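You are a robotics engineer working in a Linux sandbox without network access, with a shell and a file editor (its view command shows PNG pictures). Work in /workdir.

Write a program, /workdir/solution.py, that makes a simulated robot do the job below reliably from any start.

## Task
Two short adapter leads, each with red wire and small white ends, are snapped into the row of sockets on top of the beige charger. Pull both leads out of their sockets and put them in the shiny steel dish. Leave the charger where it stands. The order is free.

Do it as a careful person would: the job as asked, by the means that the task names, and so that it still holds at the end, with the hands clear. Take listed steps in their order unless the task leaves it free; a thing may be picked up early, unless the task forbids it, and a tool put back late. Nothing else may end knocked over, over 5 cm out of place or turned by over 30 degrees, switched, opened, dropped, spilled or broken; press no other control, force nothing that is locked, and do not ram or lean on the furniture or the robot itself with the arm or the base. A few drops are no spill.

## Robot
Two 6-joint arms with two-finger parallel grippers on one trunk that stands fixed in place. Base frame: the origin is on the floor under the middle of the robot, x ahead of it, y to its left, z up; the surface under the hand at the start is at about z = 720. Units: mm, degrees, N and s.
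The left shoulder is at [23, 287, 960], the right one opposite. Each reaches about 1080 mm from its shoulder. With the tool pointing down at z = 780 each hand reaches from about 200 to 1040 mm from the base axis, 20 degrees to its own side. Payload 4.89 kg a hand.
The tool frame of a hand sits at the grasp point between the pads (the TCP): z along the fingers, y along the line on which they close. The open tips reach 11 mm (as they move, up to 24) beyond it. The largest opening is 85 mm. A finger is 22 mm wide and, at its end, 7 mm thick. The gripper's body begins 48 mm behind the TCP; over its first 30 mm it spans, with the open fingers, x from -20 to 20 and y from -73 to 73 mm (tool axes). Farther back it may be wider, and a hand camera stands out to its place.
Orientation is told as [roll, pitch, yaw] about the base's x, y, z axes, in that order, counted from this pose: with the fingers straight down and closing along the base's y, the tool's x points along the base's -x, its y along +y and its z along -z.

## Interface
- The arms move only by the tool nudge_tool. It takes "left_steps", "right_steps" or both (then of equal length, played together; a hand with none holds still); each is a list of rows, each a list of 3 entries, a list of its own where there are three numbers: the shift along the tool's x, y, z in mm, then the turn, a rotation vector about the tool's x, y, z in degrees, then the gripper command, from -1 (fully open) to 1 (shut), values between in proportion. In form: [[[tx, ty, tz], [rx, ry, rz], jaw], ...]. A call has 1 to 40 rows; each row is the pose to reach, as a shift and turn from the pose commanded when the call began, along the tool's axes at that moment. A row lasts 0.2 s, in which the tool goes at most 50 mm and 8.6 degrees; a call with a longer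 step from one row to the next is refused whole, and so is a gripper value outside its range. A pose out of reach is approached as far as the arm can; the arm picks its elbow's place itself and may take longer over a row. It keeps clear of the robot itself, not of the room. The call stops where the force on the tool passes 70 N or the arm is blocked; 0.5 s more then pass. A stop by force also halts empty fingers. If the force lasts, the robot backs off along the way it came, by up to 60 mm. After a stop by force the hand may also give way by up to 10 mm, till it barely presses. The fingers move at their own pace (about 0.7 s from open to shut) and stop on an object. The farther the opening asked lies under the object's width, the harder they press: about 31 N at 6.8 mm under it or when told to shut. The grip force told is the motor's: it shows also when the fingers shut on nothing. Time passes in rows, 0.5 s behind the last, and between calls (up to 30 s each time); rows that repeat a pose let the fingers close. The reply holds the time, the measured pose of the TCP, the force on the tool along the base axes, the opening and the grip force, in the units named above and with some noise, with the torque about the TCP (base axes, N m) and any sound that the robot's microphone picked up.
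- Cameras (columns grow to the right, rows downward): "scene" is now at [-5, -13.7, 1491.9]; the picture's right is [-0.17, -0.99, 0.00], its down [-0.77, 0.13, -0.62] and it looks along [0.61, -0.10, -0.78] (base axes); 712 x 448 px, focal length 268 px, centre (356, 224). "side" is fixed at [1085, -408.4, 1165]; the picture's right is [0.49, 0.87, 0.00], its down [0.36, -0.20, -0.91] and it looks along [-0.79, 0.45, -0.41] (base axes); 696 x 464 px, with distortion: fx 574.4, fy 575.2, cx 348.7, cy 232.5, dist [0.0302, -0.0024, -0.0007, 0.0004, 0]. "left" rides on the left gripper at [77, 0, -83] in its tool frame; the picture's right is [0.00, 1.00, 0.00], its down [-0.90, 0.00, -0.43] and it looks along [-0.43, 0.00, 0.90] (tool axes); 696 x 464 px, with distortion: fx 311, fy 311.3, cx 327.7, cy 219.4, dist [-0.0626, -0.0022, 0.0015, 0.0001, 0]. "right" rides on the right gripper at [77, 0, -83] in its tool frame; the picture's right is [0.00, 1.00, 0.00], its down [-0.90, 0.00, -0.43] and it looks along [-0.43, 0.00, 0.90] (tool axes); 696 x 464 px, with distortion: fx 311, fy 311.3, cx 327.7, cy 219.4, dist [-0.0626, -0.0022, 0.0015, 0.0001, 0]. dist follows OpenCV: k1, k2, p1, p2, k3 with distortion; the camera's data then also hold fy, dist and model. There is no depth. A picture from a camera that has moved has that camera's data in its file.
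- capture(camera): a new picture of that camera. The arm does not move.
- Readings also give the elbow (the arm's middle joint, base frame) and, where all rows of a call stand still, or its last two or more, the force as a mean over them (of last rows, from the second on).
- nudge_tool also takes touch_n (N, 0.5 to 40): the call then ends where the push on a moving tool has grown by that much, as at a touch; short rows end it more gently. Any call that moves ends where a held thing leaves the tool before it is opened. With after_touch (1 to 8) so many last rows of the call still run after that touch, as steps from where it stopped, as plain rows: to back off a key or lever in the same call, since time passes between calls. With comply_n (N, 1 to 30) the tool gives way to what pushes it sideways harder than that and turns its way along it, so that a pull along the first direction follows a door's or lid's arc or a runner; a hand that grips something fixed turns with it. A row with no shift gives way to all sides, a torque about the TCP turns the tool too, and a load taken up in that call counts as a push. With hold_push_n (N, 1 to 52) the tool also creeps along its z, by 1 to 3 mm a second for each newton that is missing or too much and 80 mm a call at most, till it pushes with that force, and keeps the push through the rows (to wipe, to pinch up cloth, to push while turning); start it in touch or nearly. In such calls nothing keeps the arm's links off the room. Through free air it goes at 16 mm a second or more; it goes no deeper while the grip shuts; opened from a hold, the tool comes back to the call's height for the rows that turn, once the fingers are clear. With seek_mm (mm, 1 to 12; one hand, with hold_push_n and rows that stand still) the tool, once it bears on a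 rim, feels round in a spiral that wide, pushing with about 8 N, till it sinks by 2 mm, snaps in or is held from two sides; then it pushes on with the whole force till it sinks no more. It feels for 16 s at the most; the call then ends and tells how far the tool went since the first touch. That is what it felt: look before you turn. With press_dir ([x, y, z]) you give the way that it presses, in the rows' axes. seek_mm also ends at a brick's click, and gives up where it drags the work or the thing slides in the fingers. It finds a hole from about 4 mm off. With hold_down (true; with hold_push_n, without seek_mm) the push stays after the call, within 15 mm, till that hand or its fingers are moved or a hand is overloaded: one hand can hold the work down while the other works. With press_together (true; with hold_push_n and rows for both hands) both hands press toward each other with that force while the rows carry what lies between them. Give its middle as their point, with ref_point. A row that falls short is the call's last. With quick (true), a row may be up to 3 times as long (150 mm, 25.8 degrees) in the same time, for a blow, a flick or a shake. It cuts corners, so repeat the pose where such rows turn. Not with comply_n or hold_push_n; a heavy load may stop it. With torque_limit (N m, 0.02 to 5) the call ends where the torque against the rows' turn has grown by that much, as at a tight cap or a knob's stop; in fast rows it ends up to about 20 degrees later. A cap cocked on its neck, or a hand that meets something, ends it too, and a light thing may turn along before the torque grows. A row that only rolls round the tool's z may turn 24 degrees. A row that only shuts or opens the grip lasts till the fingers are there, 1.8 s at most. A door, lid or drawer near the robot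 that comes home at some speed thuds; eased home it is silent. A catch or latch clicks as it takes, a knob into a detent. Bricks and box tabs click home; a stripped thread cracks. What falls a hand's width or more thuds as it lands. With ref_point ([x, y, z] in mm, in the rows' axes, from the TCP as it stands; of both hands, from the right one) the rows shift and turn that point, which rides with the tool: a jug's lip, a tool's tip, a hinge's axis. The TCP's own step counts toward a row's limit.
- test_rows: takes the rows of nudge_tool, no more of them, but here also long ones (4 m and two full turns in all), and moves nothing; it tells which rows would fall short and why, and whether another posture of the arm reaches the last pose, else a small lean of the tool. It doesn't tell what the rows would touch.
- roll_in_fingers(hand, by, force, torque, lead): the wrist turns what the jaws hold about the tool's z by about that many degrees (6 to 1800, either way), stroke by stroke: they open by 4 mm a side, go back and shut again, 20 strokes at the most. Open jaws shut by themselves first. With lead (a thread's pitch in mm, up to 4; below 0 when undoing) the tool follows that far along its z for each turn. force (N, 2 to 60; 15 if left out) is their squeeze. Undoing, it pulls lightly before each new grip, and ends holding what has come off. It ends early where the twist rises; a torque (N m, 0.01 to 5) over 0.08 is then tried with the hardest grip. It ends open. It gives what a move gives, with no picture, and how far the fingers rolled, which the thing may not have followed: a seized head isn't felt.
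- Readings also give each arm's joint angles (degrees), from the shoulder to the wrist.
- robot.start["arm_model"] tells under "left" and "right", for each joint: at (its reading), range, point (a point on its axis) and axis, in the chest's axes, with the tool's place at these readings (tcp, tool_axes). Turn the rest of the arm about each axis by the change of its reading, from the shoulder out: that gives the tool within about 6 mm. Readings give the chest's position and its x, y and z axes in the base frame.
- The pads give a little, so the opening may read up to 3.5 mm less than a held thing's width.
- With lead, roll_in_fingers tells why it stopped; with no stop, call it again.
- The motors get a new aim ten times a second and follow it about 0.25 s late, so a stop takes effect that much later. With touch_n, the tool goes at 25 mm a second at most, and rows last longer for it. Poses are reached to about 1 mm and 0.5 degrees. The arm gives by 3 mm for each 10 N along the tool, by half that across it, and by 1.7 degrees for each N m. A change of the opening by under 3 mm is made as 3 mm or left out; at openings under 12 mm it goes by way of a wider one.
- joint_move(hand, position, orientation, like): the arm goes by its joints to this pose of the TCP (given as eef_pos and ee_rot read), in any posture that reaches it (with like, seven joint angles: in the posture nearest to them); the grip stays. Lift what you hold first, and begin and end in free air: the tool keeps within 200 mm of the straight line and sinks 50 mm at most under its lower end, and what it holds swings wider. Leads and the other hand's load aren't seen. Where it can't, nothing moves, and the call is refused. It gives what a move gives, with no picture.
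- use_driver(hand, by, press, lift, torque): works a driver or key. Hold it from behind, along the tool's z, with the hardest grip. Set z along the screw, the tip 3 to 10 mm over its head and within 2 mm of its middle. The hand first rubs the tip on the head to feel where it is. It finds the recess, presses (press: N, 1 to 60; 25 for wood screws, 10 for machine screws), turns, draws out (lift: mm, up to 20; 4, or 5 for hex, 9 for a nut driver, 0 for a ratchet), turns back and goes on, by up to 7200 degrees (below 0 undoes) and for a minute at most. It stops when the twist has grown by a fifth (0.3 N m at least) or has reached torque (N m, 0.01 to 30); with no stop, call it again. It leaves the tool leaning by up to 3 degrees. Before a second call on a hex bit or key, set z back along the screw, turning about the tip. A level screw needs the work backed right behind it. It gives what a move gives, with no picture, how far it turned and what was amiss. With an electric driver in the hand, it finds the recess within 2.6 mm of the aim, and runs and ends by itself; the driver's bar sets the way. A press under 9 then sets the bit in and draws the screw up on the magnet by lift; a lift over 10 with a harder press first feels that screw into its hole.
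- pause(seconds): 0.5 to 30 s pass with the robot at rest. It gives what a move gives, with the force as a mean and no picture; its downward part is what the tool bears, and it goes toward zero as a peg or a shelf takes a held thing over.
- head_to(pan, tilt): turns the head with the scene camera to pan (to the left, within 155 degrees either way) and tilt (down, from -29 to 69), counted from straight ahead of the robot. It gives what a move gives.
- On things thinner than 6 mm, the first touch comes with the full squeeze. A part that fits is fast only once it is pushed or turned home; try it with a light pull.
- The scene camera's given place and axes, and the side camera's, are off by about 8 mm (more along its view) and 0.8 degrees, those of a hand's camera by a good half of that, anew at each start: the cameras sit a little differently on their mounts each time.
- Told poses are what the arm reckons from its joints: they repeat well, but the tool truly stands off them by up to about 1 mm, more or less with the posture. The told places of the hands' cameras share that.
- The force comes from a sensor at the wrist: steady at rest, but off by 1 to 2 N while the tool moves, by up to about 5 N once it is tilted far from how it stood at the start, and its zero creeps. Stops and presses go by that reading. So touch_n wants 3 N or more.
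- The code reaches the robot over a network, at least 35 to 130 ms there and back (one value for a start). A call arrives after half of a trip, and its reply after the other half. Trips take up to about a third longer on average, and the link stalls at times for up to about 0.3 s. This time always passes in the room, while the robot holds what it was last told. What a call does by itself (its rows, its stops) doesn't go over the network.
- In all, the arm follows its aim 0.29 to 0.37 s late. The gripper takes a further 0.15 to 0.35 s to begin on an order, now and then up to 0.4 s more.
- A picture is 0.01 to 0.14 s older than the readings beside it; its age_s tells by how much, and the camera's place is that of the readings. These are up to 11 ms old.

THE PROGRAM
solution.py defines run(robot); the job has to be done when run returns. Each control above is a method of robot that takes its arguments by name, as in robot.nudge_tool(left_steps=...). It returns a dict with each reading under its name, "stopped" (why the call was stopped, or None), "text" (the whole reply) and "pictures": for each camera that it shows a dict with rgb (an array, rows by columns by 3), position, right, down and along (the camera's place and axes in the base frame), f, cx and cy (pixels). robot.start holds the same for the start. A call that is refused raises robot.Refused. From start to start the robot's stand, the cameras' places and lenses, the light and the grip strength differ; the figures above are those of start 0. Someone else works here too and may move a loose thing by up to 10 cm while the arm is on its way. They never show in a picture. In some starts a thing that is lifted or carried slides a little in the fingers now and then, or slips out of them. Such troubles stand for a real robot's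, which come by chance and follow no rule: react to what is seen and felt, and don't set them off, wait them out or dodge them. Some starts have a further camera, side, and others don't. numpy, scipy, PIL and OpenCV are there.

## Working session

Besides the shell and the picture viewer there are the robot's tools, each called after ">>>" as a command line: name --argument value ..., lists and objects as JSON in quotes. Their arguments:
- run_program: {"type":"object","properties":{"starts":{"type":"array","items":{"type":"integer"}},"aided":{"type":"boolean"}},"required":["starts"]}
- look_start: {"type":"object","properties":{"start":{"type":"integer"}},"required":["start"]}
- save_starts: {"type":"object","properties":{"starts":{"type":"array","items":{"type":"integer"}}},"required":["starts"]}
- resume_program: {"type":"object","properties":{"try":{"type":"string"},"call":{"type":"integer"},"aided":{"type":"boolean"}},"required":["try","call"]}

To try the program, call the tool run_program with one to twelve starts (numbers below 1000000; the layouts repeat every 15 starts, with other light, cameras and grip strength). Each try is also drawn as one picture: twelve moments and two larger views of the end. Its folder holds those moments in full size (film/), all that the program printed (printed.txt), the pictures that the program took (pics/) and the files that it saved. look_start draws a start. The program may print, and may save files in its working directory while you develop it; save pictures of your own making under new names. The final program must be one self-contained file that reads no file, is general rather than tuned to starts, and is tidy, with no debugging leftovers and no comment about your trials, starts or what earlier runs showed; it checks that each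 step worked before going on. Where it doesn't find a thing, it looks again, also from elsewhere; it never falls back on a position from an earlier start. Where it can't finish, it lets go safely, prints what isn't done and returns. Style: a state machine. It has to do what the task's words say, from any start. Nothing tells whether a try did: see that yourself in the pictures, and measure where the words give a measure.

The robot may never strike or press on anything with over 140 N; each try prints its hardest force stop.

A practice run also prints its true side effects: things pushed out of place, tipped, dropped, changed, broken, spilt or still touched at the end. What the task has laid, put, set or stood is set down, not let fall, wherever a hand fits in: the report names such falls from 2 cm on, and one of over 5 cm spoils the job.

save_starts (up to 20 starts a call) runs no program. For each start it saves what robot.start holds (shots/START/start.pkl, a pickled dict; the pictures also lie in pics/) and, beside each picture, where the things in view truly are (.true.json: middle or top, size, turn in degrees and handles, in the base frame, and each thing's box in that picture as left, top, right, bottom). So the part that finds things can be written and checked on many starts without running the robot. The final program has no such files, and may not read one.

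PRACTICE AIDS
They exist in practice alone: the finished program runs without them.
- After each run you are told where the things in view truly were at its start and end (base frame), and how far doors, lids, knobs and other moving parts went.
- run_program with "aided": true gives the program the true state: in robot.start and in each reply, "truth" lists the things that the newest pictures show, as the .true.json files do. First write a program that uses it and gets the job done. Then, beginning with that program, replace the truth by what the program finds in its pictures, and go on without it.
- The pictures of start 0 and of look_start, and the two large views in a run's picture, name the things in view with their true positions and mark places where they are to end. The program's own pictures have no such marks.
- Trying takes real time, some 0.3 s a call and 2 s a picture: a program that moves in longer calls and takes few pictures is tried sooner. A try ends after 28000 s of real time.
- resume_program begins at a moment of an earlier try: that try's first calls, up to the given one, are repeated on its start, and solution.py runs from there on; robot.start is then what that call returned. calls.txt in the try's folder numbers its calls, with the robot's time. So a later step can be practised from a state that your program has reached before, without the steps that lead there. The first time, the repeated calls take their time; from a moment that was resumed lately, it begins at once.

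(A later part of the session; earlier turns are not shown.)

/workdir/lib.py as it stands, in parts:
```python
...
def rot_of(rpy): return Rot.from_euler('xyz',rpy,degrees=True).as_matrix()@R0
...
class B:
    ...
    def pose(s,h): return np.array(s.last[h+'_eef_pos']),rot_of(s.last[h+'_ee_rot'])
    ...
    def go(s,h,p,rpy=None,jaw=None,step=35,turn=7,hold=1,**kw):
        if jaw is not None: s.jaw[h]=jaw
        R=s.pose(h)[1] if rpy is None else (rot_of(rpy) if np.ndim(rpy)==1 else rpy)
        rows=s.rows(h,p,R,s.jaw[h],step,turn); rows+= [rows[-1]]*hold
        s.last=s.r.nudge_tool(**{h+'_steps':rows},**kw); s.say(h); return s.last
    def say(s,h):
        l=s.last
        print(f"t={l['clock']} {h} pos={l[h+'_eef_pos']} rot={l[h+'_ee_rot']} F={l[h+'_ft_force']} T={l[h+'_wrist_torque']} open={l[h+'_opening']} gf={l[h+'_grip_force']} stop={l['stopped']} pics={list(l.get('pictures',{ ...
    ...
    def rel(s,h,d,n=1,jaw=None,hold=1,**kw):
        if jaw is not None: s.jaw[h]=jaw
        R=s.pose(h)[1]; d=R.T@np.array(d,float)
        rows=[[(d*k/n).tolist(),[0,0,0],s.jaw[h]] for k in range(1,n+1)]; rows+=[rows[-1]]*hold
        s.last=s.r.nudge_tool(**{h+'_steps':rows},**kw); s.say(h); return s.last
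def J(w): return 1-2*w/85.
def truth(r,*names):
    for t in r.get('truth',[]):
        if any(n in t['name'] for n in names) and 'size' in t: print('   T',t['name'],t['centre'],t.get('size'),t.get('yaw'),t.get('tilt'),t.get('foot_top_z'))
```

View /workdir/v/a.png

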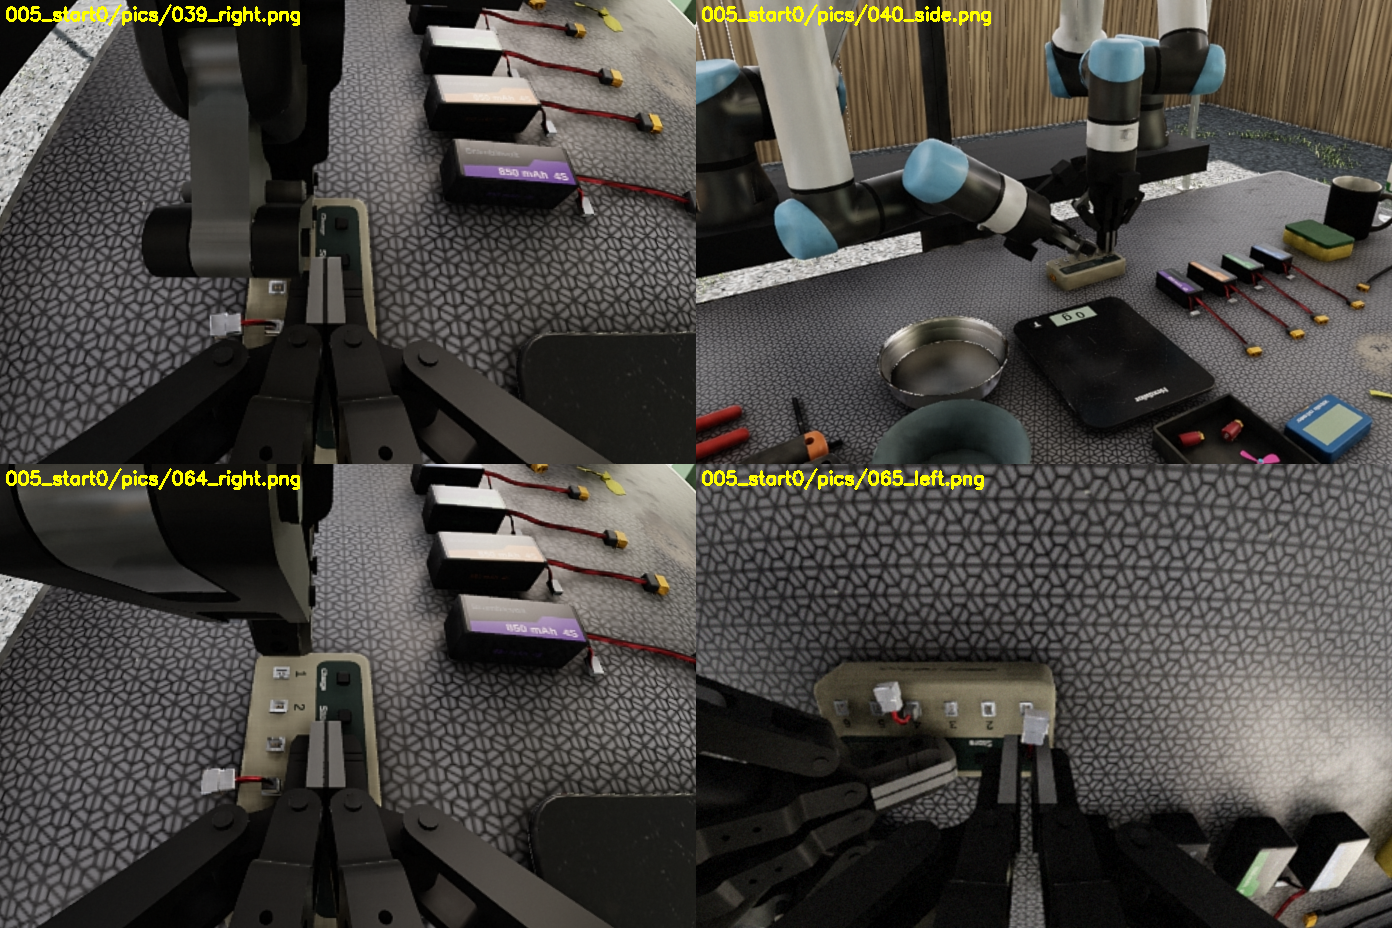

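```bash
cd /workdir; cat lib.py > solution.py; cat >> solution.py <<'E'
import json
def run(robot):
    b=B(robot); T={}; log=[]
    def look(c,tag=''):
        r=robot.capture(camera=c); b.last=r
        print('LOOK',c,tag,r['clock']); truth(r,'adapter','beige','steel')
        log.append(dict(cam=c,tag=tag,clock=r['clock'],truth=r['truth'],pic=r['pictures'][c],read={k:v for k,v in r.items() if k.startswith(('left_','right_'))}))
        pickle.dump(log,open('log.pkl','wb'))
        note(r); return r
    def note(r):
        for t in r['truth']:
            if t['name'].startswith('steel'): T['dish']=np.array(t['centre'])
            if t['name'].startswith('beige'): T['ch']=np.array(t['centre']); T['yaw']=t['yaw']
        ls=[t for t in r['truth'] if 'adapter' in t['name']]
        if 'ch' not in T and len(ls)==2:
            T['ch']=np.array([ls[0]['centre'][0]+24,min(l['centre'][1] for l in ls)+11,733]); T['yaw']=-90
    note(robot.start); log.append(dict(cam='start',start=robot.start))
    def at(u,v,z):
        a=math.radians(T['yaw']+90); c=T['ch']
        return np.array([c[0]+v*math.cos(a)-u*math.sin(a),c[1]+v*math.sin(a)+u*math.cos(a),z])
    park={'left':[450,430,950],'right':[450,-520,950]}
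    for i,(h,o,u,hu,hv,sg) in enumerate((('left','right',45,2,6,1),('right','left',-9,28,-2,-1))):
        b.go(o,park[o],[0,0,0],jaw=-1)
        b.go(h,at(0,0,900),[0,0,0],jaw=-1); look(h,'high')
        y=T['yaw']+90
        for dy in (-50,50,0):
            b.go(h,at(0,0,815)+rot_of([0,0,y+dy])@[-25,0,0],[0,0,y+dy]); look(h,f'cal{dy}')
        y=T['yaw']+90
        b.go(h,at(u,-11,800),[0,0,y],jaw=J(16),hold=3); look(h,'above')
        b.go(h,at(u,-11,776),[0,0,T['yaw']+90],step=8)
        b.rel(h,[0,0,-12],n=12,touch_n=4); z=b.pose(h)[0][2]
        b.rel(h,[0,0,2.2]); look(h,'straddle')
        b.rel(h,[0,0,0],jaw=1,hold=5); look(h,'grip')
        y=T['yaw']+90
        R=rot_of([0,55,y-90*sg]); off=R@np.array([-11,0,24.])
        b.go(o,at(hu-sg*200,hv,860),[0,0,y-90*sg],jaw=1)
        b.go(o,at(hu-sg*80,hv,800)-off,R)
        b.go(o,at(hu,hv,756)-off,R,step=20)
        b.rel(o,[0,0,-16],n=12,touch_n=4); print('contact',b.pose(o)[0]+off)
        Rm=b.pose(o)[1]
        b.last=robot.nudge_tool(**{o+'_steps':[[[0,0,0],[0,0,0],1]]*6},hold_push_n=25,press_dir=(Rm.T@[0,0,-1.]).tolist(),hold_down=True); b.say(o); print(b.last[o+'_joint angles'])
        r=b.rel(h,[0,0,8],n=10,touch_n=3+i)
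        r=b.rel(h,[0,0,22],n=8); look(h,'pulled')
        b.rel(o,[0,0,12],n=3)
        b.go(o,at(hu-sg*100,hv,810)-off,R)
        b.go(o,at(hu-sg*220,hv,880),[0,0,y-90*sg])
        b.go(o,park[o],[0,0,0],jaw=-1)
        look(h,'lifted')
        d=T['dish']
        for p in (at(u,-70,815),[at(u,-70,0)[0],d[1],815],[d[0]+15-30*i,d[1],815]):
            r=b.go(h,p,[0,0,0],step=25)
            if r['stopped']: print(r['text']); look(h,'stopped'); b.go(h,b.pose(h)[0]+[0,0,30]); look(h,'stopped2'); return
            look(h,'carry')
        d=T['dish']
        b.go(h,[d[0]+15-30*i,d[1],815]); 
        b.go(h,[d[0]+15-30*i,d[1],762],step=12); look(h,'low')
        b.rel(h,[0,0,-24],n=16,touch_n=3)
        b.rel(h,[0,0,0.5],jaw=J(26),hold=5); look(h,'open')
        b.rel(h,[0,0,70],n=6); b.go(h,[d[0]+30,d[1],830],jaw=-1,hold=3); look(h,'after')
        b.go(h,[450,park[h][1]*.5,900])
        b.go(h,park[h],[0,0,0])
    look('scene','end')
E
```

```text
(no output)
```

>>> run_program --starts '[1,2,3,4,5,6]' --aided true

```text
start 1: the program crashed; ended at 6 s after 3 calls; force stops 0; side effects: none; picture: runs/006_start1/film.png
truly, at the start (base frame, mm): red adapter lead middle [446.0, 139.0, 758.0], turned -90.0 degrees; steel parts dish middle [605.0, -135.0, 741.0], turned -90.0 degrees; red adapter lead middle [446.0, 197.0, 756.0], turned -90.0 degrees; hex key middle [600.0, -280.0, 722.0], turned 0.0 degrees; cross screwdriver middle [655.0, -380.0, 735.0], turned -92.0 degrees; grey wash bowl middle [763.0, -185.0, 747.0], turned -90.0 degrees; battery box catch middle [777.0, -415.0, 799.0], turned to 0.0 degrees (shut 0.0, open 90.0); blue battery lead middle [673.0, 438.0, 728.0]; blue flight battery middle [601.0, 428.0, 733.0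], turned 3.0 degrees; green battery lead middle [674.0, 366.0, 728.0]; nut driver middle [700.0, -385.0, 735.0], turned -87.0 degrees; green flight battery middle [601.0, 362.0, 733.0], turned -2.0 degrees; blue battery plug middle [737.0, 436.0, 724.0], turned -100.0 degrees; pliers middle [567.0, -432.0, 728.0], turned -85.0 degrees; green battery plug middle [737.0, 358.0, 724.0], turned -105.0 degrees; power supply plug middle [713.0, 491.0, 724.0], turned -164.0 degrees
truly, at the end (base frame, mm): red adapter lead middle [446.0, 139.0, 758.0], turned -90.0 degrees; steel parts dish middle [605.0, -135.0, 741.0], turned -90.0 degrees; red adapter lead middle [446.0, 197.0, 756.0], turned -90.0 degrees; six-port charger port three middle [455.0, 159.0, 746.0], slid to -0.0 (shut 0.0, open 0.0); six-port charger port two middle [455.0, 177.0, 746.0], slid to -0.0 (shut 0.0, open 0.0); six-port charger port five middle [455.0, 123.0, 746.0], slid to -0.0 (shut 0.0, open 0.0); six-port charger charge key middle [485.0, 192.0, 746.0], slid to -0.0 (shut 0.0, open 2.0); six-port charger port six middle [455.0, 105.0, 746.0], slid to -0.0 (shut 0.0, open 0.0); beige six-port charger middle [470.0, 150.0, 733.0], turned -90.0 degrees; six-port charger power inlet middle [470.0, 92.0, 732.0], slid to -0.0 (shut 0.0, open 0.0); purple flight battery middle [601.0, 232.0, 733.0], turned -4.0 degrees; kitchen scale tare button middle [581.0, -1.0, 739.0], slid to -0.0 (shut 0.0, open 2.0); orange flight battery middle [601.0, 298.0, 733.0], turned 1.0 degrees; pliers middle [567.0, -432.0, 728.0], turned -85.0 degrees; kitchen scale middle [670.0, 50.0, 729.0], turned -93.0 degrees; purple battery lead middle [681.0, 233.0, 728.0]
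truly, parts that move: battery box catch turns from 0 (shut) to 90 (open) degrees: 0 at the start, 0 to 0 on the way, 0 at the end; six-port charger port three slides from 0 (shut) to 0 (open) mm: -0 at the start, -0 to -0 on the way, -0 at the end; six-port charger store key slides from 0 (shut) to 2 (open) mm: -0 at the start, -0 to -0 on the way, -0 at the end; six-port charger port two slides from 0 (shut) to 0 (open) mm: -0 at the start, -0 to -0 on the way, -0 at the end; six-port charger port five slides from 0 (shut) to 0 (open) mm: -0 at the start, -0 to -0 on the way, -0 at the end; six-port charger port six slides from 0 (shut) to 0 (open) mm: -0 at the start, -0 to -0 on the way, -0 at the end; six-port charger power inlet slides from 0 (shut) to 0 (open) mm: -0 at the start, -0 to -0 on the way, -0 at the end; kitchen scale tare button slides from 0 (shut) to 2 (open) mm: -0 at the start, -0 to -0 on the way, -0 at the end
t=3.1 right pos=[449.7, -519.8, 949.9] rot=[0.1, 0.0, 0.0] F=[-0.3, 1.1, -0.7] T=[-0.14, -0.04, 0.01] open=85.1 gf=0.0 stop=None pics=[] []
t=6.3 left pos=[469.6, 150.1, 899.8] rot=[0.0, 0.0, 0.0] F=[0.3, -0.1, 0.4] T=[0.04, 0.06, 0.01] open=85.1 gf=0.1 stop=None pics=[] []
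Traceback (most recent call last):
  File "solution.py", line 57, in run
    b.go(h,at(0,0,900),[0,0,0],jaw=-1); look(h,'high')
                                        ~~~~^^^^^^^^^^
  File "solution.py", line 39, in look
    print('LOOK',c,tag,r['clock']); truth(r,'adapter','beige','steel')
                       ~^^^^^^^^^
KeyError: 'clock'

start 2: the program crashed; ended at 6 s after 3 calls; force stops 0; side effects: none; picture: runs/006_start2/film.png
truly, at the start (base frame, mm): red adapter lead middle [446.0, 89.0, 758.0], turned -90.0 degrees; steel parts dish middle [605.0, -185.0, 741.0], turned -90.0 degrees; red adapter lead middle [446.0, 147.0, 756.0], turned -90.0 degrees; green flight battery middle [601.0, 312.0, 733.0], turned -2.0 degrees; orange flight battery middle [601.0, 248.0, 733.0], turned 1.0 degrees; blue flight battery middle [601.0, 378.0, 733.0], turned 3.0 degrees; purple flight battery middle [601.0, 182.0, 733.0], turned -4.0 degrees; green battery lead middle [674.0, 316.0, 728.0]; orange battery lead middle [681.0, 256.0, 728.0]; hex key middle [600.0, -330.0, 722.0], turned 0.0 degrees; grey wash bowl middle [763.0, -235.0, 747.0], turned -90.0 degrees; blue battery lead middle [673.0, 388.0, 728.0]; purple battery lead middle [681.0, 183.0, 728.0]; green battery plug middle [737.0, 308.0, 724.0], turned -105.0 degrees; battery box catch middle [777.0, -465.0, 799.0], turned to 0.0 degrees (shut 0.0, open 90.0); cross screwdriver middle [655.0, -430.0, 735.0], turned -92.0 degrees
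truly, at the end (base frame, mm): red adapter lead middle [446.0, 89.0, 758.0], turned -90.0 degrees; steel parts dish middle [605.0, -185.0, 741.0], turned -90.0 degrees; red adapter lead middle [446.0, 147.0, 756.0], turned -90.0 degrees; six-port charger port three middle [455.0, 109.0, 746.0], slid to -0.0 (shut 0.0, open 0.0); six-port charger store key middle [485.0, 122.0, 746.0], slid to -0.0 (shut 0.0, open 2.0); six-port charger port two middle [455.0, 127.0, 746.0], slid to -0.0 (shut 0.0, open 0.0); six-port charger port five middle [455.0, 73.0, 746.0], slid to -0.0 (shut 0.0, open 0.0); six-port charger charge key middle [485.0, 142.0, 746.0], slid to -0.0 (shut 0.0, open 2.0); six-port charger port six middle [455.0, 55.0, 746.0], slid to -0.0 (shut 0.0, open 0.0); beige six-port charger middle [470.0, 100.0, 733.0], turned -90.0 degrees; six-port charger power inlet middle [470.0, 42.0, 732.0], slid to -0.0 (shut 0.0, open 0.0); purple flight battery middle [601.0, 182.0, 733.0], turned -4.0 degrees; kitchen scale tare button middle [581.0, -51.0, 739.0], slid to -0.0 (shut 0.0, open 2.0); pliers middle [567.0, -482.0, 728.0], turned -85.0 degrees; orange flight battery middle [601.0, 248.0, 733.0], turned 1.0 degrees; kitchen scale middle [670.0, 0.0, 729.0], turned -93.0 degrees
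truly, parts that move: battery box catch turns from 0 (shut) to 90 (open) degrees: 0 at the start, 0 to 0 on the way, 0 at the end; six-port charger power inlet slides from 0 (shut) to 0 (open) mm: -0 at the start, -0 to -0 on the way, -0 at the end; kitchen scale tare button slides from 0 (shut) to 2 (open) mm: -0 at the start, -0 to -0 on the way, -0 at the end; six-port charger port three slides from 0 (shut) to 0 (open) mm: -0 at the start, -0 to -0 on the way, -0 at the end; six-port charger store key slides from 0 (shut) to 2 (open) mm: -0 at the start, -0 to -0 on the way, -0 at the end; six-port charger port two slides from 0 (shut) to 0 (open) mm: -0 at the start, -0 to -0 on the way, -0 at the end; six-port charger port five slides from 0 (shut) to 0 (open) mm: -0 at the start, -0 to -0 on the way, -0 at the end; six-port charger charge key slides from 0 (shut) to 2 (open) mm: -0 at the start, -0 to -0 on the way, -0 at the end
t=3.0 right pos=[449.9, -519.8, 950.6] rot=[0.0, 0.0, 0.0] F=[-0.2, 0.4, 0.2] T=[-0.04, -0.02, 0.0] open=85.0 gf=0.0 stop=None pics=[] []
t=5.5 left pos=[469.5, 100.2, 899.9] rot=[0.0, 0.0, 0.0] F=[-0.1, 0.3, -0.3] T=[-0.03, -0.01, 0.02] open=85.0 gf=0.0 stop=None pics=[] []
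Traceback (most recent call last):
  File "solution.py", line 57, in run
    b.go(h,at(0,0,900),[0,0,0],jaw=-1); look(h,'high')
                                        ~~~~^^^^^^^^^^
  File "solution.py", line 39, in look
    print('LOOK',c,tag,r['clock']); truth(r,'adapter','beige','steel')
                       ~^^^^^^^^^
KeyError: 'clock'

start 3: the program crashed; ended at 6 s after 3 calls; force stops 0; side effects: none; picture: runs/006_start3/film.png
truly, at the start (base frame, mm): red adapter lead middle [396.0, 39.0, 758.0], turned -90.0 degrees; steel parts dish middle [555.0, -235.0, 741.0], turned -90.0 degrees; red adapter lead middle [396.0, 97.0, 756.0], turned -90.0 degrees; grey wash bowl middle [713.0, -285.0, 747.0], turned -90.0 degrees; orange flight battery middle [551.0, 198.0, 733.0], turned 1.0 degrees; purple flight battery middle [551.0, 132.0, 733.0], turned -4.0 degrees; kitchen scale tare button middle [531.0, -101.0, 739.0], slid to -0.0 (shut 0.0, open 2.0); green flight battery middle [551.0, 262.0, 733.0], turned -2.0 degrees; six-port charger charge key middle [435.0, 92.0, 746.0], slid to -0.0 (shut 0.0, open 2.0); six-port charger store key middle [435.0, 72.0, 746.0], slid to -0.0 (shut 0.0, open 2.0); hex key middle [550.0, -380.0, 722.0], turned 0.0 degrees; orange battery lead middle [631.0, 206.0, 728.0]; purple battery lead middle [631.0, 133.0, 728.0]; six-port charger port two middle [405.0, 77.0, 746.0], slid to -0.0 (shut 0.0, open 0.0); green battery lead middle [624.0, 266.0, 728.0]; kitchen scale middle [620.0, -50.0, 729.0], turned -93.0 degrees
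truly, at the end (base frame, mm): red adapter lead middle [396.0, 39.0, 758.0], turned -90.0 degrees; steel parts dish middle [555.0, -235.0, 741.0], turned -90.0 degrees; red adapter lead middle [396.0, 97.0, 756.0], turned -90.0 degrees; six-port charger port three middle [405.0, 59.0, 746.0], slid to -0.0 (shut 0.0, open 0.0); six-port charger store key middle [435.0, 72.0, 746.0], slid to -0.0 (shut 0.0, open 2.0); six-port charger port two middle [405.0, 77.0, 746.0], slid to -0.0 (shut 0.0, open 0.0); six-port charger port five middle [405.0, 23.0, 746.0], slid to -0.0 (shut 0.0, open 0.0); six-port charger charge key middle [435.0, 92.0, 746.0], slid to -0.0 (shut 0.0, open 2.0); six-port charger port six middle [405.0, 5.0, 746.0], slid to -0.0 (shut 0.0, open 0.0); beige six-port charger middle [420.0, 50.0, 733.0], turned -90.0 degrees; six-port charger power inlet middle [420.0, -8.0, 732.0], slid to -0.0 (shut 0.0, open 0.0); purple flight battery middle [551.0, 132.0, 733.0], turned -4.0 degrees; pliers middle [517.0, -532.0, 728.0], turned -85.0 degrees; kitchen scale tare button middle [531.0, -101.0, 739.0], slid to -0.0 (shut 0.0, open 2.0); orange flight battery middle [551.0, 198.0, 733.0], turned 1.0 degrees; cross screwdriver middle [605.0, -480.0, 735.0], turned -92.0 degrees
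truly, parts that move: kitchen scale tare button slides from 0 (shut) to 2 (open) mm: -0 at the start, -0 to -0 on the way, -0 at the end; six-port charger charge key slides from 0 (shut) to 2 (open) mm: -0 at the start, -0 to -0 on the way, -0 at the end; six-port charger store key slides from 0 (shut) to 2 (open) mm: -0 at the start, -0 to -0 on the way, -0 at the end; six-port charger port two slides from 0 (shut) to 0 (open) mm: -0 at the start, -0 to -0 on the way, -0 at the end; battery box catch turns from 0 (shut) to 90 (open) degrees: 0 at the start, 0 to 0 on the way, 0 at the end; six-port charger port three slides from 0 (shut) to 0 (open) mm: -0 at the start, -0 to -0 on the way, -0 at the end; six-port charger port five slides from 0 (shut) to 0 (open) mm: -0 at the start, -0 to -0 on the way, -0 at the end; six-port charger port six slides from 0 (shut) to 0 (open) mm: -0 at the start, -0 to -0 on the way, -0 at the end
t=3.0 right pos=[450.1, -519.8, 949.6] rot=[0.1, -0.1, 0.0] F=[0.6, 0.1, 0.1] T=[-0.01, 0.09, 0.01] open=85.3 gf=0.0 stop=None pics=[] []
t=5.5 left pos=[420.0, 50.2, 900.1] rot=[0.0, 0.0, 0.0] F=[-0.2, 0.1, 1.1] T=[-0.02, -0.01, -0.01] open=85.3 gf=0.0 stop=None pics=[] []
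Traceback (most recent call last):
  File "solution.py", line 57, in run
    b.go(h,at(0,0,900),[0,0,0],jaw=-1); look(h,'high')
                                        ~~~~^^^^^^^^^^
  File "solution.py", line 39, in look
    print('LOOK',c,tag,r['clock']); truth(r,'adapter','beige','steel')
                       ~^^^^^^^^^
KeyError: 'clock'

start 4: the program crashed; ended at 6 s after 3 calls; force stops 0; side effects: none; picture: runs/006_start4/film.png
truly, at the start (base frame, mm): red adapter lead middle [446.0, 139.0, 758.0], turned -90.0 degrees; steel parts dish middle [605.0, -135.0, 741.0], turned -90.0 degrees; red adapter lead middle [446.0, 197.0, 756.0], turned -90.0 degrees; green flight battery middle [601.0, 362.0, 733.0], turned -2.0 degrees; blue flight battery middle [601.0, 428.0, 733.0], turned 3.0 degrees; orange flight battery middle [601.0, 298.0, 733.0], turned 1.0 degrees; green battery lead middle [674.0, 366.0, 728.0]; blue battery lead middle [673.0, 438.0, 728.0]; orange battery lead middle [681.0, 306.0, 728.0]; purple flight battery middle [601.0, 232.0, 733.0], turned -4.0 degrees; sponge middle [585.0, 550.0, 736.0]; grey wash bowl middle [763.0, -185.0, 747.0], turned -90.0 degrees; green battery plug middle [737.0, 358.0, 724.0], turned -105.0 degrees; blue battery plug middle [737.0, 436.0, 724.0], turned -100.0 degrees; purple battery lead middle [681.0, 233.0, 728.0]; power supply plug middle [713.0, 491.0, 724.0], turned -164.0 degrees
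truly, at the end (base frame, mm): red adapter lead middle [446.0, 139.0, 758.0], turned -90.0 degrees; steel parts dish middle [605.0, -135.0, 741.0], turned -90.0 degrees; red adapter lead middle [446.0, 197.0, 756.0], turned -90.0 degrees; six-port charger port three middle [455.0, 159.0, 746.0], slid to -0.0 (shut 0.0, open 0.0); six-port charger store key middle [485.0, 172.0, 746.0], slid to -0.0 (shut 0.0, open 2.0); six-port charger port two middle [455.0, 177.0, 746.0], slid to -0.0 (shut 0.0, open 0.0); six-port charger port five middle [455.0, 123.0, 746.0], slid to -0.0 (shut 0.0, open 0.0); six-port charger port six middle [455.0, 105.0, 746.0], slid to -0.0 (shut 0.0, open 0.0); beige six-port charger middle [470.0, 150.0, 733.0], turned -90.0 degrees; six-port charger power inlet middle [470.0, 92.0, 732.0], slid to -0.0 (shut 0.0, open 0.0); purple flight battery middle [601.0, 232.0, 733.0], turned -4.0 degrees; kitchen scale tare button middle [581.0, -1.0, 739.0], slid to -0.0 (shut 0.0, open 2.0); orange flight battery middle [601.0, 298.0, 733.0], turned 1.0 degrees; pliers middle [567.0, -432.0, 728.0], turned -85.0 degrees; kitchen scale middle [670.0, 50.0, 729.0], turned -93.0 degrees; purple battery lead middle [681.0, 233.0, 728.0]
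truly, parts that move: six-port charger port three slides from 0 (shut) to 0 (open) mm: -0 at the start, -0 to -0 on the way, -0 at the end; six-port charger store key slides from 0 (shut) to 2 (open) mm: -0 at the start, -0 to -0 on the way, -0 at the end; six-port charger port two slides from 0 (shut) to 0 (open) mm: -0 at the start, -0 to -0 on the way, -0 at the end; six-port charger port five slides from 0 (shut) to 0 (open) mm: -0 at the start, -0 to -0 on the way, -0 at the end; six-port charger port six slides from 0 (shut) to 0 (open) mm: -0 at the start, -0 to -0 on the way, -0 at the end; six-port charger power inlet slides from 0 (shut) to 0 (open) mm: -0 at the start, -0 to -0 on the way, -0 at the end; kitchen scale tare button slides from 0 (shut) to 2 (open) mm: -0 at the start, -0 to -0 on the way, -0 at the end
t=3.4 right pos=[449.6, -519.8, 950.0] rot=[0.1, 0.0, 0.0] F=[0.1, 0.5, 0.1] T=[-0.08, 0.01, -0.01] open=85.3 gf=0.1 stop=None pics=[] []
t=5.8 left pos=[469.5, 150.0, 900.3] rot=[0.0, -0.1, 0.0] F=[0.5, 0.3, 0.3] T=[-0.04, 0.05, 0.0] open=85.3 gf=0.1 stop=None pics=[] []
Traceback (most recent call last):
  File "solution.py", line 57, in run
    b.go(h,at(0,0,900),[0,0,0],jaw=-1); look(h,'high')
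                                        ~~~~^^^^^^^^^^
  File "solution.py", line 39, in look
    print('LOOK',c,tag,r['clock']); truth(r,'adapter','beige','steel')
                       ~^^^^^^^^^
KeyError: 'clock'

start 5: the program crashed; ended at 6 s after 3 calls; force stops 0; side effects: none; picture: runs/006_start5/film.png
truly, at the start (base frame, mm): red adapter lead middle [446.0, 89.0, 758.0], turned -90.0 degrees; steel parts dish middle [605.0, -185.0, 741.0], turned -90.0 degrees; red adapter lead middle [446.0, 147.0, 756.0], turned -90.0 degrees; orange flight battery middle [601.0, 248.0, 733.0], turned 1.0 degrees; grey wash bowl middle [763.0, -235.0, 747.0], turned -90.0 degrees; green flight battery middle [601.0, 312.0, 733.0], turned -2.0 degrees; purple flight battery middle [601.0, 182.0, 733.0], turned -4.0 degrees; kitchen scale tare button middle [581.0, -51.0, 739.0], slid to -0.0 (shut 0.0, open 2.0); six-port charger charge key middle [485.0, 142.0, 746.0], slid to -0.0 (shut 0.0, open 2.0); six-port charger store key middle [485.0, 122.0, 746.0], slid to -0.0 (shut 0.0, open 2.0); blue flight battery middle [601.0, 378.0, 733.0], turned 3.0 degrees; six-port charger port two middle [455.0, 127.0, 746.0], slid to -0.0 (shut 0.0, open 0.0); six-port charger port three middle [455.0, 109.0, 746.0], slid to -0.0 (shut 0.0, open 0.0); orange battery lead middle [681.0, 256.0, 728.0]; kitchen scale middle [670.0, 0.0, 729.0], turned -93.0 degrees; hex key middle [600.0, -330.0, 722.0], turned 0.0 degrees
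truly, at the end (base frame, mm): red adapter lead middle [446.0, 89.0, 758.0], turned -90.0 degrees; steel parts dish middle [605.0, -185.0, 741.0], turned -90.0 degrees; red adapter lead middle [446.0, 147.0, 756.0], turned -90.0 degrees; six-port charger port three middle [455.0, 109.0, 746.0], slid to -0.0 (shut 0.0, open 0.0); six-port charger store key middle [485.0, 122.0, 746.0], slid to -0.0 (shut 0.0, open 2.0); six-port charger port two middle [455.0, 127.0, 746.0], slid to -0.0 (shut 0.0, open 0.0); six-port charger port five middle [455.0, 73.0, 746.0], slid to -0.0 (shut 0.0, open 0.0); six-port charger charge key middle [485.0, 142.0, 746.0], slid to -0.0 (shut 0.0, open 2.0); six-port charger port six middle [455.0, 55.0, 746.0], slid to -0.0 (shut 0.0, open 0.0); beige six-port charger middle [470.0, 100.0, 733.0], turned -90.0 degrees; six-port charger power inlet middle [470.0, 42.0, 732.0], slid to -0.0 (shut 0.0, open 0.0); purple flight battery middle [601.0, 182.0, 733.0], turned -4.0 degrees; kitchen scale tare button middle [581.0, -51.0, 739.0], slid to -0.0 (shut 0.0, open 2.0); pliers middle [567.0, -482.0, 728.0], turned -85.0 degrees; orange flight battery middle [601.0, 248.0, 733.0], turned 1.0 degrees; kitchen scale middle [670.0, 0.0, 729.0], turned -93.0 degrees
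truly, parts that move: kitchen scale tare button slides from 0 (shut) to 2 (open) mm: -0 at the start, -0 to -0 on the way, -0 at the end; six-port charger charge key slides from 0 (shut) to 2 (open) mm: -0 at the start, -0 to -0 on the way, -0 at the end; six-port charger store key slides from 0 (shut) to 2 (open) mm: -0 at the start, -0 to -0 on the way, -0 at the end; six-port charger port two slides from 0 (shut) to 0 (open) mm: -0 at the start, -0 to -0 on the way, -0 at the end; six-port charger port three slides from 0 (shut) to 0 (open) mm: -0 at the start, -0 to -0 on the way, -0 at the end; six-port charger port five slides from 0 (shut) to 0 (open) mm: -0 at the start, -0 to -0 on the way, -0 at the end; six-port charger port six slides from 0 (shut) to 0 (open) mm: -0 at the start, -0 to -0 on the way, -0 at the end; six-port charger power inlet slides from 0 (shut) to 0 (open) mm: -0 at the start, -0 to -0 on the way, -0 at the end
t=3.4 right pos=[449.8, -519.4, 949.6] rot=[0.1, 0.0, 0.0] F=[0.0, 0.6, -0.1] T=[-0.07, 0.0, -0.01] open=85.1 gf=0.0 stop=None pics=[] []
t=5.7 left pos=[469.8, 100.0, 900.2] rot=[0.0, 0.0, 0.0] F=[0.1, 0.9, 0.3] T=[-0.13, 0.03, 0.01] open=85.1 gf=0.1 stop=None pics=[] []
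Traceback (most recent call last):
  File "solution.py", line 57, in run
    b.go(h,at(0,0,900),[0,0,0],jaw=-1); look(h,'high')
                                        ~~~~^^^^^^^^^^
  File "solution.py", line 39, in look
    print('LOOK',c,tag,r['clock']); truth(r,'adapter','beige','steel')
                       ~^^^^^^^^^
KeyError: 'clock'

start 6: the program crashed; ended at 5 s after 3 calls; force stops 0; side effects: none; picture: runs/006_start6/film.png
truly, at the start (base frame, mm): red adapter lead middle [396.0, 39.0, 758.0], turned -90.0 degrees; steel parts dish middle [555.0, -235.0, 741.0], turned -90.0 degrees; red adapter lead middle [396.0, 97.0, 756.0], turned -90.0 degrees; purple flight battery middle [551.0, 132.0, 733.0], turned -4.0 degrees; orange flight battery middle [551.0, 198.0, 733.0], turned 1.0 degrees; six-port charger charge key middle [435.0, 92.0, 746.0], slid to -0.0 (shut 0.0, open 2.0); six-port charger store key middle [435.0, 72.0, 746.0], slid to -0.0 (shut 0.0, open 2.0); green flight battery middle [551.0, 262.0, 733.0], turned -2.0 degrees; purple battery lead middle [631.0, 133.0, 728.0]; orange battery lead middle [631.0, 206.0, 728.0]; battery box catch middle [727.0, -515.0, 799.0], turned to 0.0 degrees (shut 0.0, open 90.0); six-port charger port two middle [405.0, 77.0, 746.0], slid to -0.0 (shut 0.0, open 0.0); six-port charger port three middle [405.0, 59.0, 746.0], slid to -0.0 (shut 0.0, open 0.0); green battery lead middle [624.0, 266.0, 728.0]; grey wash bowl middle [713.0, -285.0, 747.0], turned -90.0 degrees; beige six-port charger middle [420.0, 50.0, 733.0], turned -90.0 degrees
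truly, at the end (base frame, mm): red adapter lead middle [396.0, 39.0, 758.0], turned -90.0 degrees; steel parts dish middle [555.0, -235.0, 741.0], turned -90.0 degrees; red adapter lead middle [396.0, 97.0, 756.0], turned -90.0 degrees; six-port charger port three middle [405.0, 59.0, 746.0], slid to -0.0 (shut 0.0, open 0.0); six-port charger store key middle [435.0, 72.0, 746.0], slid to -0.0 (shut 0.0, open 2.0); six-port charger port two middle [405.0, 77.0, 746.0], slid to -0.0 (shut 0.0, open 0.0); six-port charger port five middle [405.0, 23.0, 746.0], slid to -0.0 (shut 0.0, open 0.0); six-port charger charge key middle [435.0, 92.0, 746.0], slid to -0.0 (shut 0.0, open 2.0); six-port charger port six middle [405.0, 5.0, 746.0], slid to -0.0 (shut 0.0, open 0.0); beige six-port charger middle [420.0, 50.0, 733.0], turned -90.0 degrees; six-port charger power inlet middle [420.0, -8.0, 732.0], slid to -0.0 (shut 0.0, open 0.0); purple flight battery middle [551.0, 132.0, 733.0], turned -4.0 degrees; pliers middle [517.0, -532.0, 728.0], turned -85.0 degrees; kitchen scale tare button middle [531.0, -101.0, 739.0], slid to -0.0 (shut 0.0, open 2.0); orange flight battery middle [551.0, 198.0, 733.0], turned 1.0 degrees; cross screwdriver middle [605.0, -480.0, 735.0], turned -92.0 degrees
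truly, parts that move: six-port charger charge key slides from 0 (shut) to 2 (open) mm: -0 at the start, -0 to -0 on the way, -0 at the end; six-port charger store key slides from 0 (shut) to 2 (open) mm: -0 at the start, -0 to -0 on the way, -0 at the end; battery box catch turns from 0 (shut) to 90 (open) degrees: 0 at the start, 0 to 0 on the way, 0 at the end; six-port charger port two slides from 0 (shut) to 0 (open) mm: -0 at the start, -0 to -0 on the way, -0 at the end; six-port charger port three slides from 0 (shut) to 0 (open) mm: -0 at the start, -0 to -0 on the way, -0 at the end; six-port charger port five slides from 0 (shut) to 0 (open) mm: -0 at the start, -0 to -0 on the way, -0 at the end; six-port charger port six slides from 0 (shut) to 0 (open) mm: -0 at the start, -0 to -0 on the way, -0 at the end; six-port charger power inlet slides from 0 (shut) to 0 (open) mm: -0 at the start, -0 to -0 on the way, -0 at the end
t=2.8 right pos=[449.9, -519.7, 949.5] rot=[-0.1, -0.1, 0.0] F=[0.3, 0.1, -0.3] T=[0.0, 0.05, 0.0] open=85.2 gf=0.2 stop=None pics=[] []
t=5.0 left pos=[419.6, 50.3, 900.0] rot=[0.0, -0.1, 0.0] F=[-0.1, -0.3, 0.6] T=[0.05, 0.0, 0.0] open=85.2 gf=0.0 stop=None pics=[] []
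Traceback (most recent call last):
  File "solution.py", line 57, in run
    b.go(h,at(0,0,900),[0,0,0],jaw=-1); look(h,'high')
                                        ~~~~^^^^^^^^^^
  File "solution.py", line 39, in look
    print('LOOK',c,tag,r['clock']); truth(r,'adapter','beige','steel')
                       ~^^^^^^^^^
KeyError: 'clock'
```

```bash
cd /workdir; python3 - <<'E'
s=open('solution.py').read()
s=s.replace("r=robot.capture(camera=c); b.last=r","r={**b.last,**robot.capture(camera=c)}")
s=s.replace("    look('scene','end')","    look('scene','end'); print('\\n'*1500)")
open('solution.py','w').write(s)
E
```

```text
(no output)
```

>>> run_program --starts '[1]' --aided true

```text
start 1: the program ran to its end; ended at 159 s after 95 calls; force stops 0; side effects: none; picture: runs/007_start1/film.png
truly, at the start (base frame, mm): red adapter lead middle [446.0, 139.0, 758.0], turned -90.0 degrees; steel parts dish middle [605.0, -135.0, 741.0], turned -90.0 degrees; red adapter lead middle [446.0, 197.0, 756.0], turned -90.0 degrees; hex key middle [600.0, -280.0, 722.0], turned 0.0 degrees; cross screwdriver middle [655.0, -380.0, 735.0], turned -92.0 degrees; grey wash bowl middle [763.0, -185.0, 747.0], turned -90.0 degrees; battery box catch middle [777.0, -415.0, 799.0], turned to 0.0 degrees (shut 0.0, open 90.0); blue battery lead middle [673.0, 438.0, 728.0]; blue flight battery middle [601.0, 428.0, 733.0], turned 3.0 degrees; green battery lead middle [674.0, 366.0, 728.0]; nut driver middle [700.0, -385.0, 735.0], turned -87.0 degrees; green flight battery middle [601.0, 362.0, 733.0], turned -2.0 degrees; blue battery plug middle [737.0, 436.0, 724.0], turned -100.0 degrees; pliers middle [567.0, -432.0, 728.0], turned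 -85.0 degrees; green battery plug middle [737.0, 358.0, 724.0], turned -105.0 degrees; power supply plug middle [713.0, 491.0, 724.0], turned -164.0 degrees
truly, at the end (base frame, mm): red adapter lead middle [572.0, -140.0, 737.0], turned -163.0 degrees; steel parts dish middle [605.0, -135.0, 741.0], turned -90.0 degrees; red adapter lead middle [603.0, -119.0, 737.0], turned -80.0 degrees; blue flight battery middle [601.0, 428.0, 733.0], turned 3.0 degrees; green flight battery middle [601.0, 362.0, 733.0], turned -2.0 degrees; pliers middle [567.0, -432.0, 728.0], turned -85.0 degrees; sponge middle [585.0, 550.0, 736.0]; orange flight battery middle [601.0, 298.0, 733.0], turned 1.0 degrees; blue battery lead middle [673.0, 438.0, 728.0]; mug middle [585.0, 660.0, 767.0], turned 30.0 degrees; green battery lead middle [674.0, 366.0, 728.0]; purple flight battery middle [601.0, 232.0, 733.0], turned -4.0 degrees; cross screwdriver middle [655.0, -380.0, 735.0], turned -92.0 degrees; orange battery lead middle [681.0, 306.0, 728.0]; power supply plug middle [713.0, 491.0, 724.0], turned -164.0 degrees; beige six-port charger middle [470.0, 150.0, 733.0], turned -90.0 degrees
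truly, parts that move: battery box catch turns from 0 (shut) to 90 (open) degrees: 0 at the start, 0 to 0 on the way, 0 at the end; six-port charger port three slides from 0 (shut) to 0 (open) mm: -0 at the start, -0 to -0 on the way, -0 at the end; six-port charger store key slides from 0 (shut) to 2 (open) mm: -0 at the start, -0 to -0 on the way, -0 at the end; six-port charger port two slides from 0 (shut) to 0 (open) mm: -0 at the start, -0 to -0 on the way, -0 at the end; six-port charger port five slides from 0 (shut) to 0 (open) mm: -0 at the start, -0 to -0 on the way, -0 at the end; six-port charger port six slides from 0 (shut) to 0 (open) mm: -0 at the start, -0 to -0 on the way, -0 at the end; six-port charger power inlet slides from 0 (shut) to 0 (open) mm: -0 at the start, -0 to -0 on the way, -0 at the end; kitchen scale tare button slides from 0 (shut) to 2 (open) mm: -0 at the start, -0 to -0 on the way, -0 at the end
12, -0.01, 0.0] open=85.1 gf=0.0 stop=None pics=[] []
LOOK right after 154.0
   T red adapter lead [572.0, -140.0, 737.0] [9.0, 24.0, 19.0] -163.0 86 [730.0, 743.0]
   T steel parts dish [605.0, -135.0, 741.0] [150.0, 146.0, 42.0] -90.0 0 [720.0, 762.0]
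   T red adapter lead [603.0, -119.0, 737.0] [9.0, 24.0, 16.0] -80.0 84 [729.0, 744.0]
t=156.6 right pos=[449.9, -259.8, 900.0] rot=[0.4, 0.2, 0.0] F=[0.6, 2.2, 0.1] T=[-0.3, 0.08, 0.0] open=85.1 gf=0.0 stop=None pics=[] []
t=159.2 right pos=[449.8, -520.4, 950.8] rot=[0.1, 0.0, 0.0] F=[-0.2, 1.1, -0.1] T=[-0.15, -0.04, -0.01] open=85.1 gf=0.0 stop=None pics=[] []
LOOK scene end 159.2
   T red adapter lead [572.0, -140.0, 737.0] [9.0, 24.0, 19.0] -163.0 86 [730.0, 743.0]
   T steel parts dish [605.0, -135.0, 741.0] [150.0, 146.0, 42.0] -90.0 0 [720.0, 762.0]
   T red adapter lead [603.0, -119.0, 737.0] [9.0, 24.0, 16.0] -80.0 84 [729.0, 744.0]
   T beige six-port charger [470.0, 150.0, 733.0] [118.0, 58.0, 26.0] -90.0 0 [720.0, 746.0]
```

```bash
cd /workdir; ls runs/007_start1; grep -v "^   T" runs/007_start1/printed.txt | sed 's/ pics=.*//; s/ T=\[[^]]*\]//; s/the force on the tool changed.*/TOUCH/' | sed -n '13,52p' | cut -c1-150
cat > lg.py <<'E'
import pickle,sys,cv2,numpy as np
def load(run): return pickle.load(open(f'runs/{run}/log.pkl','rb'))
if __name__=='__main__':
    L=load(sys.argv[1]); tags=sys.argv[2].split(','); ims=[]
    for e in L[1:]:
        if e['tag'] in tags:
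            im=cv2.resize(e['pic']['rgb'][:,:,::-1].copy(),(696,464)); cv2.putText(im,e['cam']+' '+e['tag'],(5,20),0,0.6,(0,255,255),2); ims.append(im)
    while len(ims)%2: ims.append(ims[0]*0)
    cv2.imwrite('v/a.png',np.vstack([np.hstack(ims[i:i+2]) for i in range(0,len(ims),2)]))
E
python3 lg.py 007_start1 low,open,after
```

```text
calls.txt
film
film.png
log.pkl
pics
printed.txt
solution.py
t=22.3 left pos=[459.2, 195.4, 770.2] rot=[0.0, 0.0, 0.3] F=[0.4, 0.1, 0.8] open=15.5 gf=0.1 stop=stopped in row 9 (left hand): TOUCH
t=23.5 left pos=[459.1, 195.5, 772.2] rot=[0.0, 0.0, 0.3] F=[0.2, -0.1, 0.5] open=15.5 gf=0.0 stop=None
LOOK left straddle 23.5
t=26.1 left pos=[459.1, 195.5, 772.2] rot=[0.0, 0.0, 0.3] F=[0.2, 0.0, 0.3] open=4.4 gf=37.8 stop=None
LOOK left grip 26.1
t=30.1 right pos=[476.2, -47.6, 859.9] rot=[-0.3, 0.1, -90.1] F=[0.8, 1.0, 0.8] open=0.0 gf=32.8 stop=None
t=32.7 right pos=[476.3, 58.7, 823.3] rot=[0.7, 54.7, -89.4] F=[-1.6, 2.4, -2.8] open=0.0 gf=33.4 stop=None
t=34.7 right pos=[475.8, 138.4, 778.4] rot=[0.2, 55.1, -89.8] F=[-1.5, 2.2, -2.8] open=0.0 gf=33.0 stop=None
t=37.5 right pos=[475.8, 138.5, 768.7] rot=[0.2, 55.2, -89.8] F=[-1.7, 2.9, -1.9] open=0.0 gf=31.1 stop=stopped in row 11 (right hand): TOUCH
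contact [475.8        151.85030826 745.92349304]
t=39.5 right pos=[475.7, 138.0, 768.3] rot=[0.8, 56.3, -89.2] F=[-3.9, 3.1, 23.4] open=0.0 gf=30.8 stop=None
[26.5, 52.0, 0.0, 111.3, 197.2, 41.9, 131.6]
t=40.7 left pos=[458.8, 195.3, 773.2] rot=[0.0, 0.0, 0.3] F=[1.0, 0.3, 2.7] open=4.8 gf=38.2 stop=stopped in row 3 (left hand): TOUCH
t=43.5 left pos=[458.9, 195.4, 794.2] rot=[0.0, 0.0, 0.3] F=[0.3, -0.5, 0.0] open=4.8 gf=37.9 stop=None
LOOK left pulled 43.5
t=45.5 right pos=[475.7, 138.3, 769.4] rot=[0.2, 55.2, -89.8] F=[-1.5, 1.9, -1.9] open=0.0 gf=32.6 stop=None
t=47.3 right pos=[476.2, 38.8, 832.4] rot=[-0.3, 55.2, -90.4] F=[-1.4, 2.1, -2.6] open=0.0 gf=33.1 stop=None
t=50.0 right pos=[476.2, -67.5, 881.1] rot=[0.0, -0.2, -90.0] F=[0.6, 0.6, -0.1] open=0.0 gf=33.5 stop=None
t=53.8 right pos=[451.0, -520.1, 949.7] rot=[0.3, -0.1, 0.1] F=[-0.1, 1.5, -0.2] open=85.1 gf=0.1 stop=None
LOOK left lifted 53.8
t=55.6 left pos=[399.9, 194.7, 815.0] rot=[0.0, 0.0, 0.3] F=[0.4, -0.4, 0.0] open=4.8 gf=37.4 stop=None
LOOK left carry 55.6
t=59.6 left pos=[398.2, -135.2, 814.6] rot=[0.0, 0.0, -0.2] F=[0.2, -0.1, 0.1] open=4.8 gf=37.4 stop=None
LOOK left carry 59.6
t=62.6 left pos=[619.7, -134.7, 814.9] rot=[0.0, 0.0, -0.2] F=[-0.2, -0.2, 0.1] open=4.8 gf=37.5 stop=None
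LOOK left carry 62.6
t=64.0 left pos=[619.9, -135.9, 814.7] rot=[0.0, 0.0, -0.2] F=[0.1, -0.4, 0.1] open=4.8 gf=37.7 stop=None
t=66.0 left pos=[620.5, -134.0, 762.7] rot=[0.0, 0.0, -0.2] F=[0.2, 0.0, 0.5] open=4.8 gf=37.7 stop=None
LOOK left low 66.0
t=67.8 left pos=[620.3, -134.1, 758.4] rot=[0.0, 0.0, -0.2] F=[0.6, -0.1, 1.4] open=4.8 gf=36.9 stop=stopped in row 5 (left hand): TOUCH
t=70.3 left pos=[620.3, -134.1, 758.4] rot=[0.0, 0.0, -0.2] F=[0.4, -0.1, 0.6] open=25.9 gf=0.0 stop=None
LOOK left open 70.3
t=72.7 left pos=[620.3, -134.3, 828.9] rot=[0.0, 0.0, -0.2] F=[0.4, 0.0, 0.2] open=25.9 gf=0.1 stop=None
t=74.3 left pos=[634.9, -134.8, 829.4] rot=[0.0, 0.1, -0.2] F=[0.5, -0.2, 0.0] open=85.1 gf=0.1 stop=None
LOOK left after 74.3
t=77.9 left pos=[449.1, 214.5, 899.9] rot=[0.0, 0.1, -0.2] F=[0.4, -0.5, 0.5] open=85.1 gf=0.1 stop=None
t=80.3 left pos=[450.1, 430.1, 950.4] rot=[0.1, 0.0, 0.2] F=[0.3, -0.3, 0.2] open=85.1 gf=0.1 stop=None
t=81.5 left pos=[450.1, 430.0, 950.4] rot=[0.1, 0.0, 0.2] F=[0.5, -0.4, 0.2] open=85.1 gf=0.1 stop=None
t=86.6 right pos=[469.7, 150.0, 900.0] rot=[0.1, 0.0, 0.1] F=[0.3, 0.8, -0.9] open=85.1 gf=0.0 stop=None
LOOK right high 86.6
```

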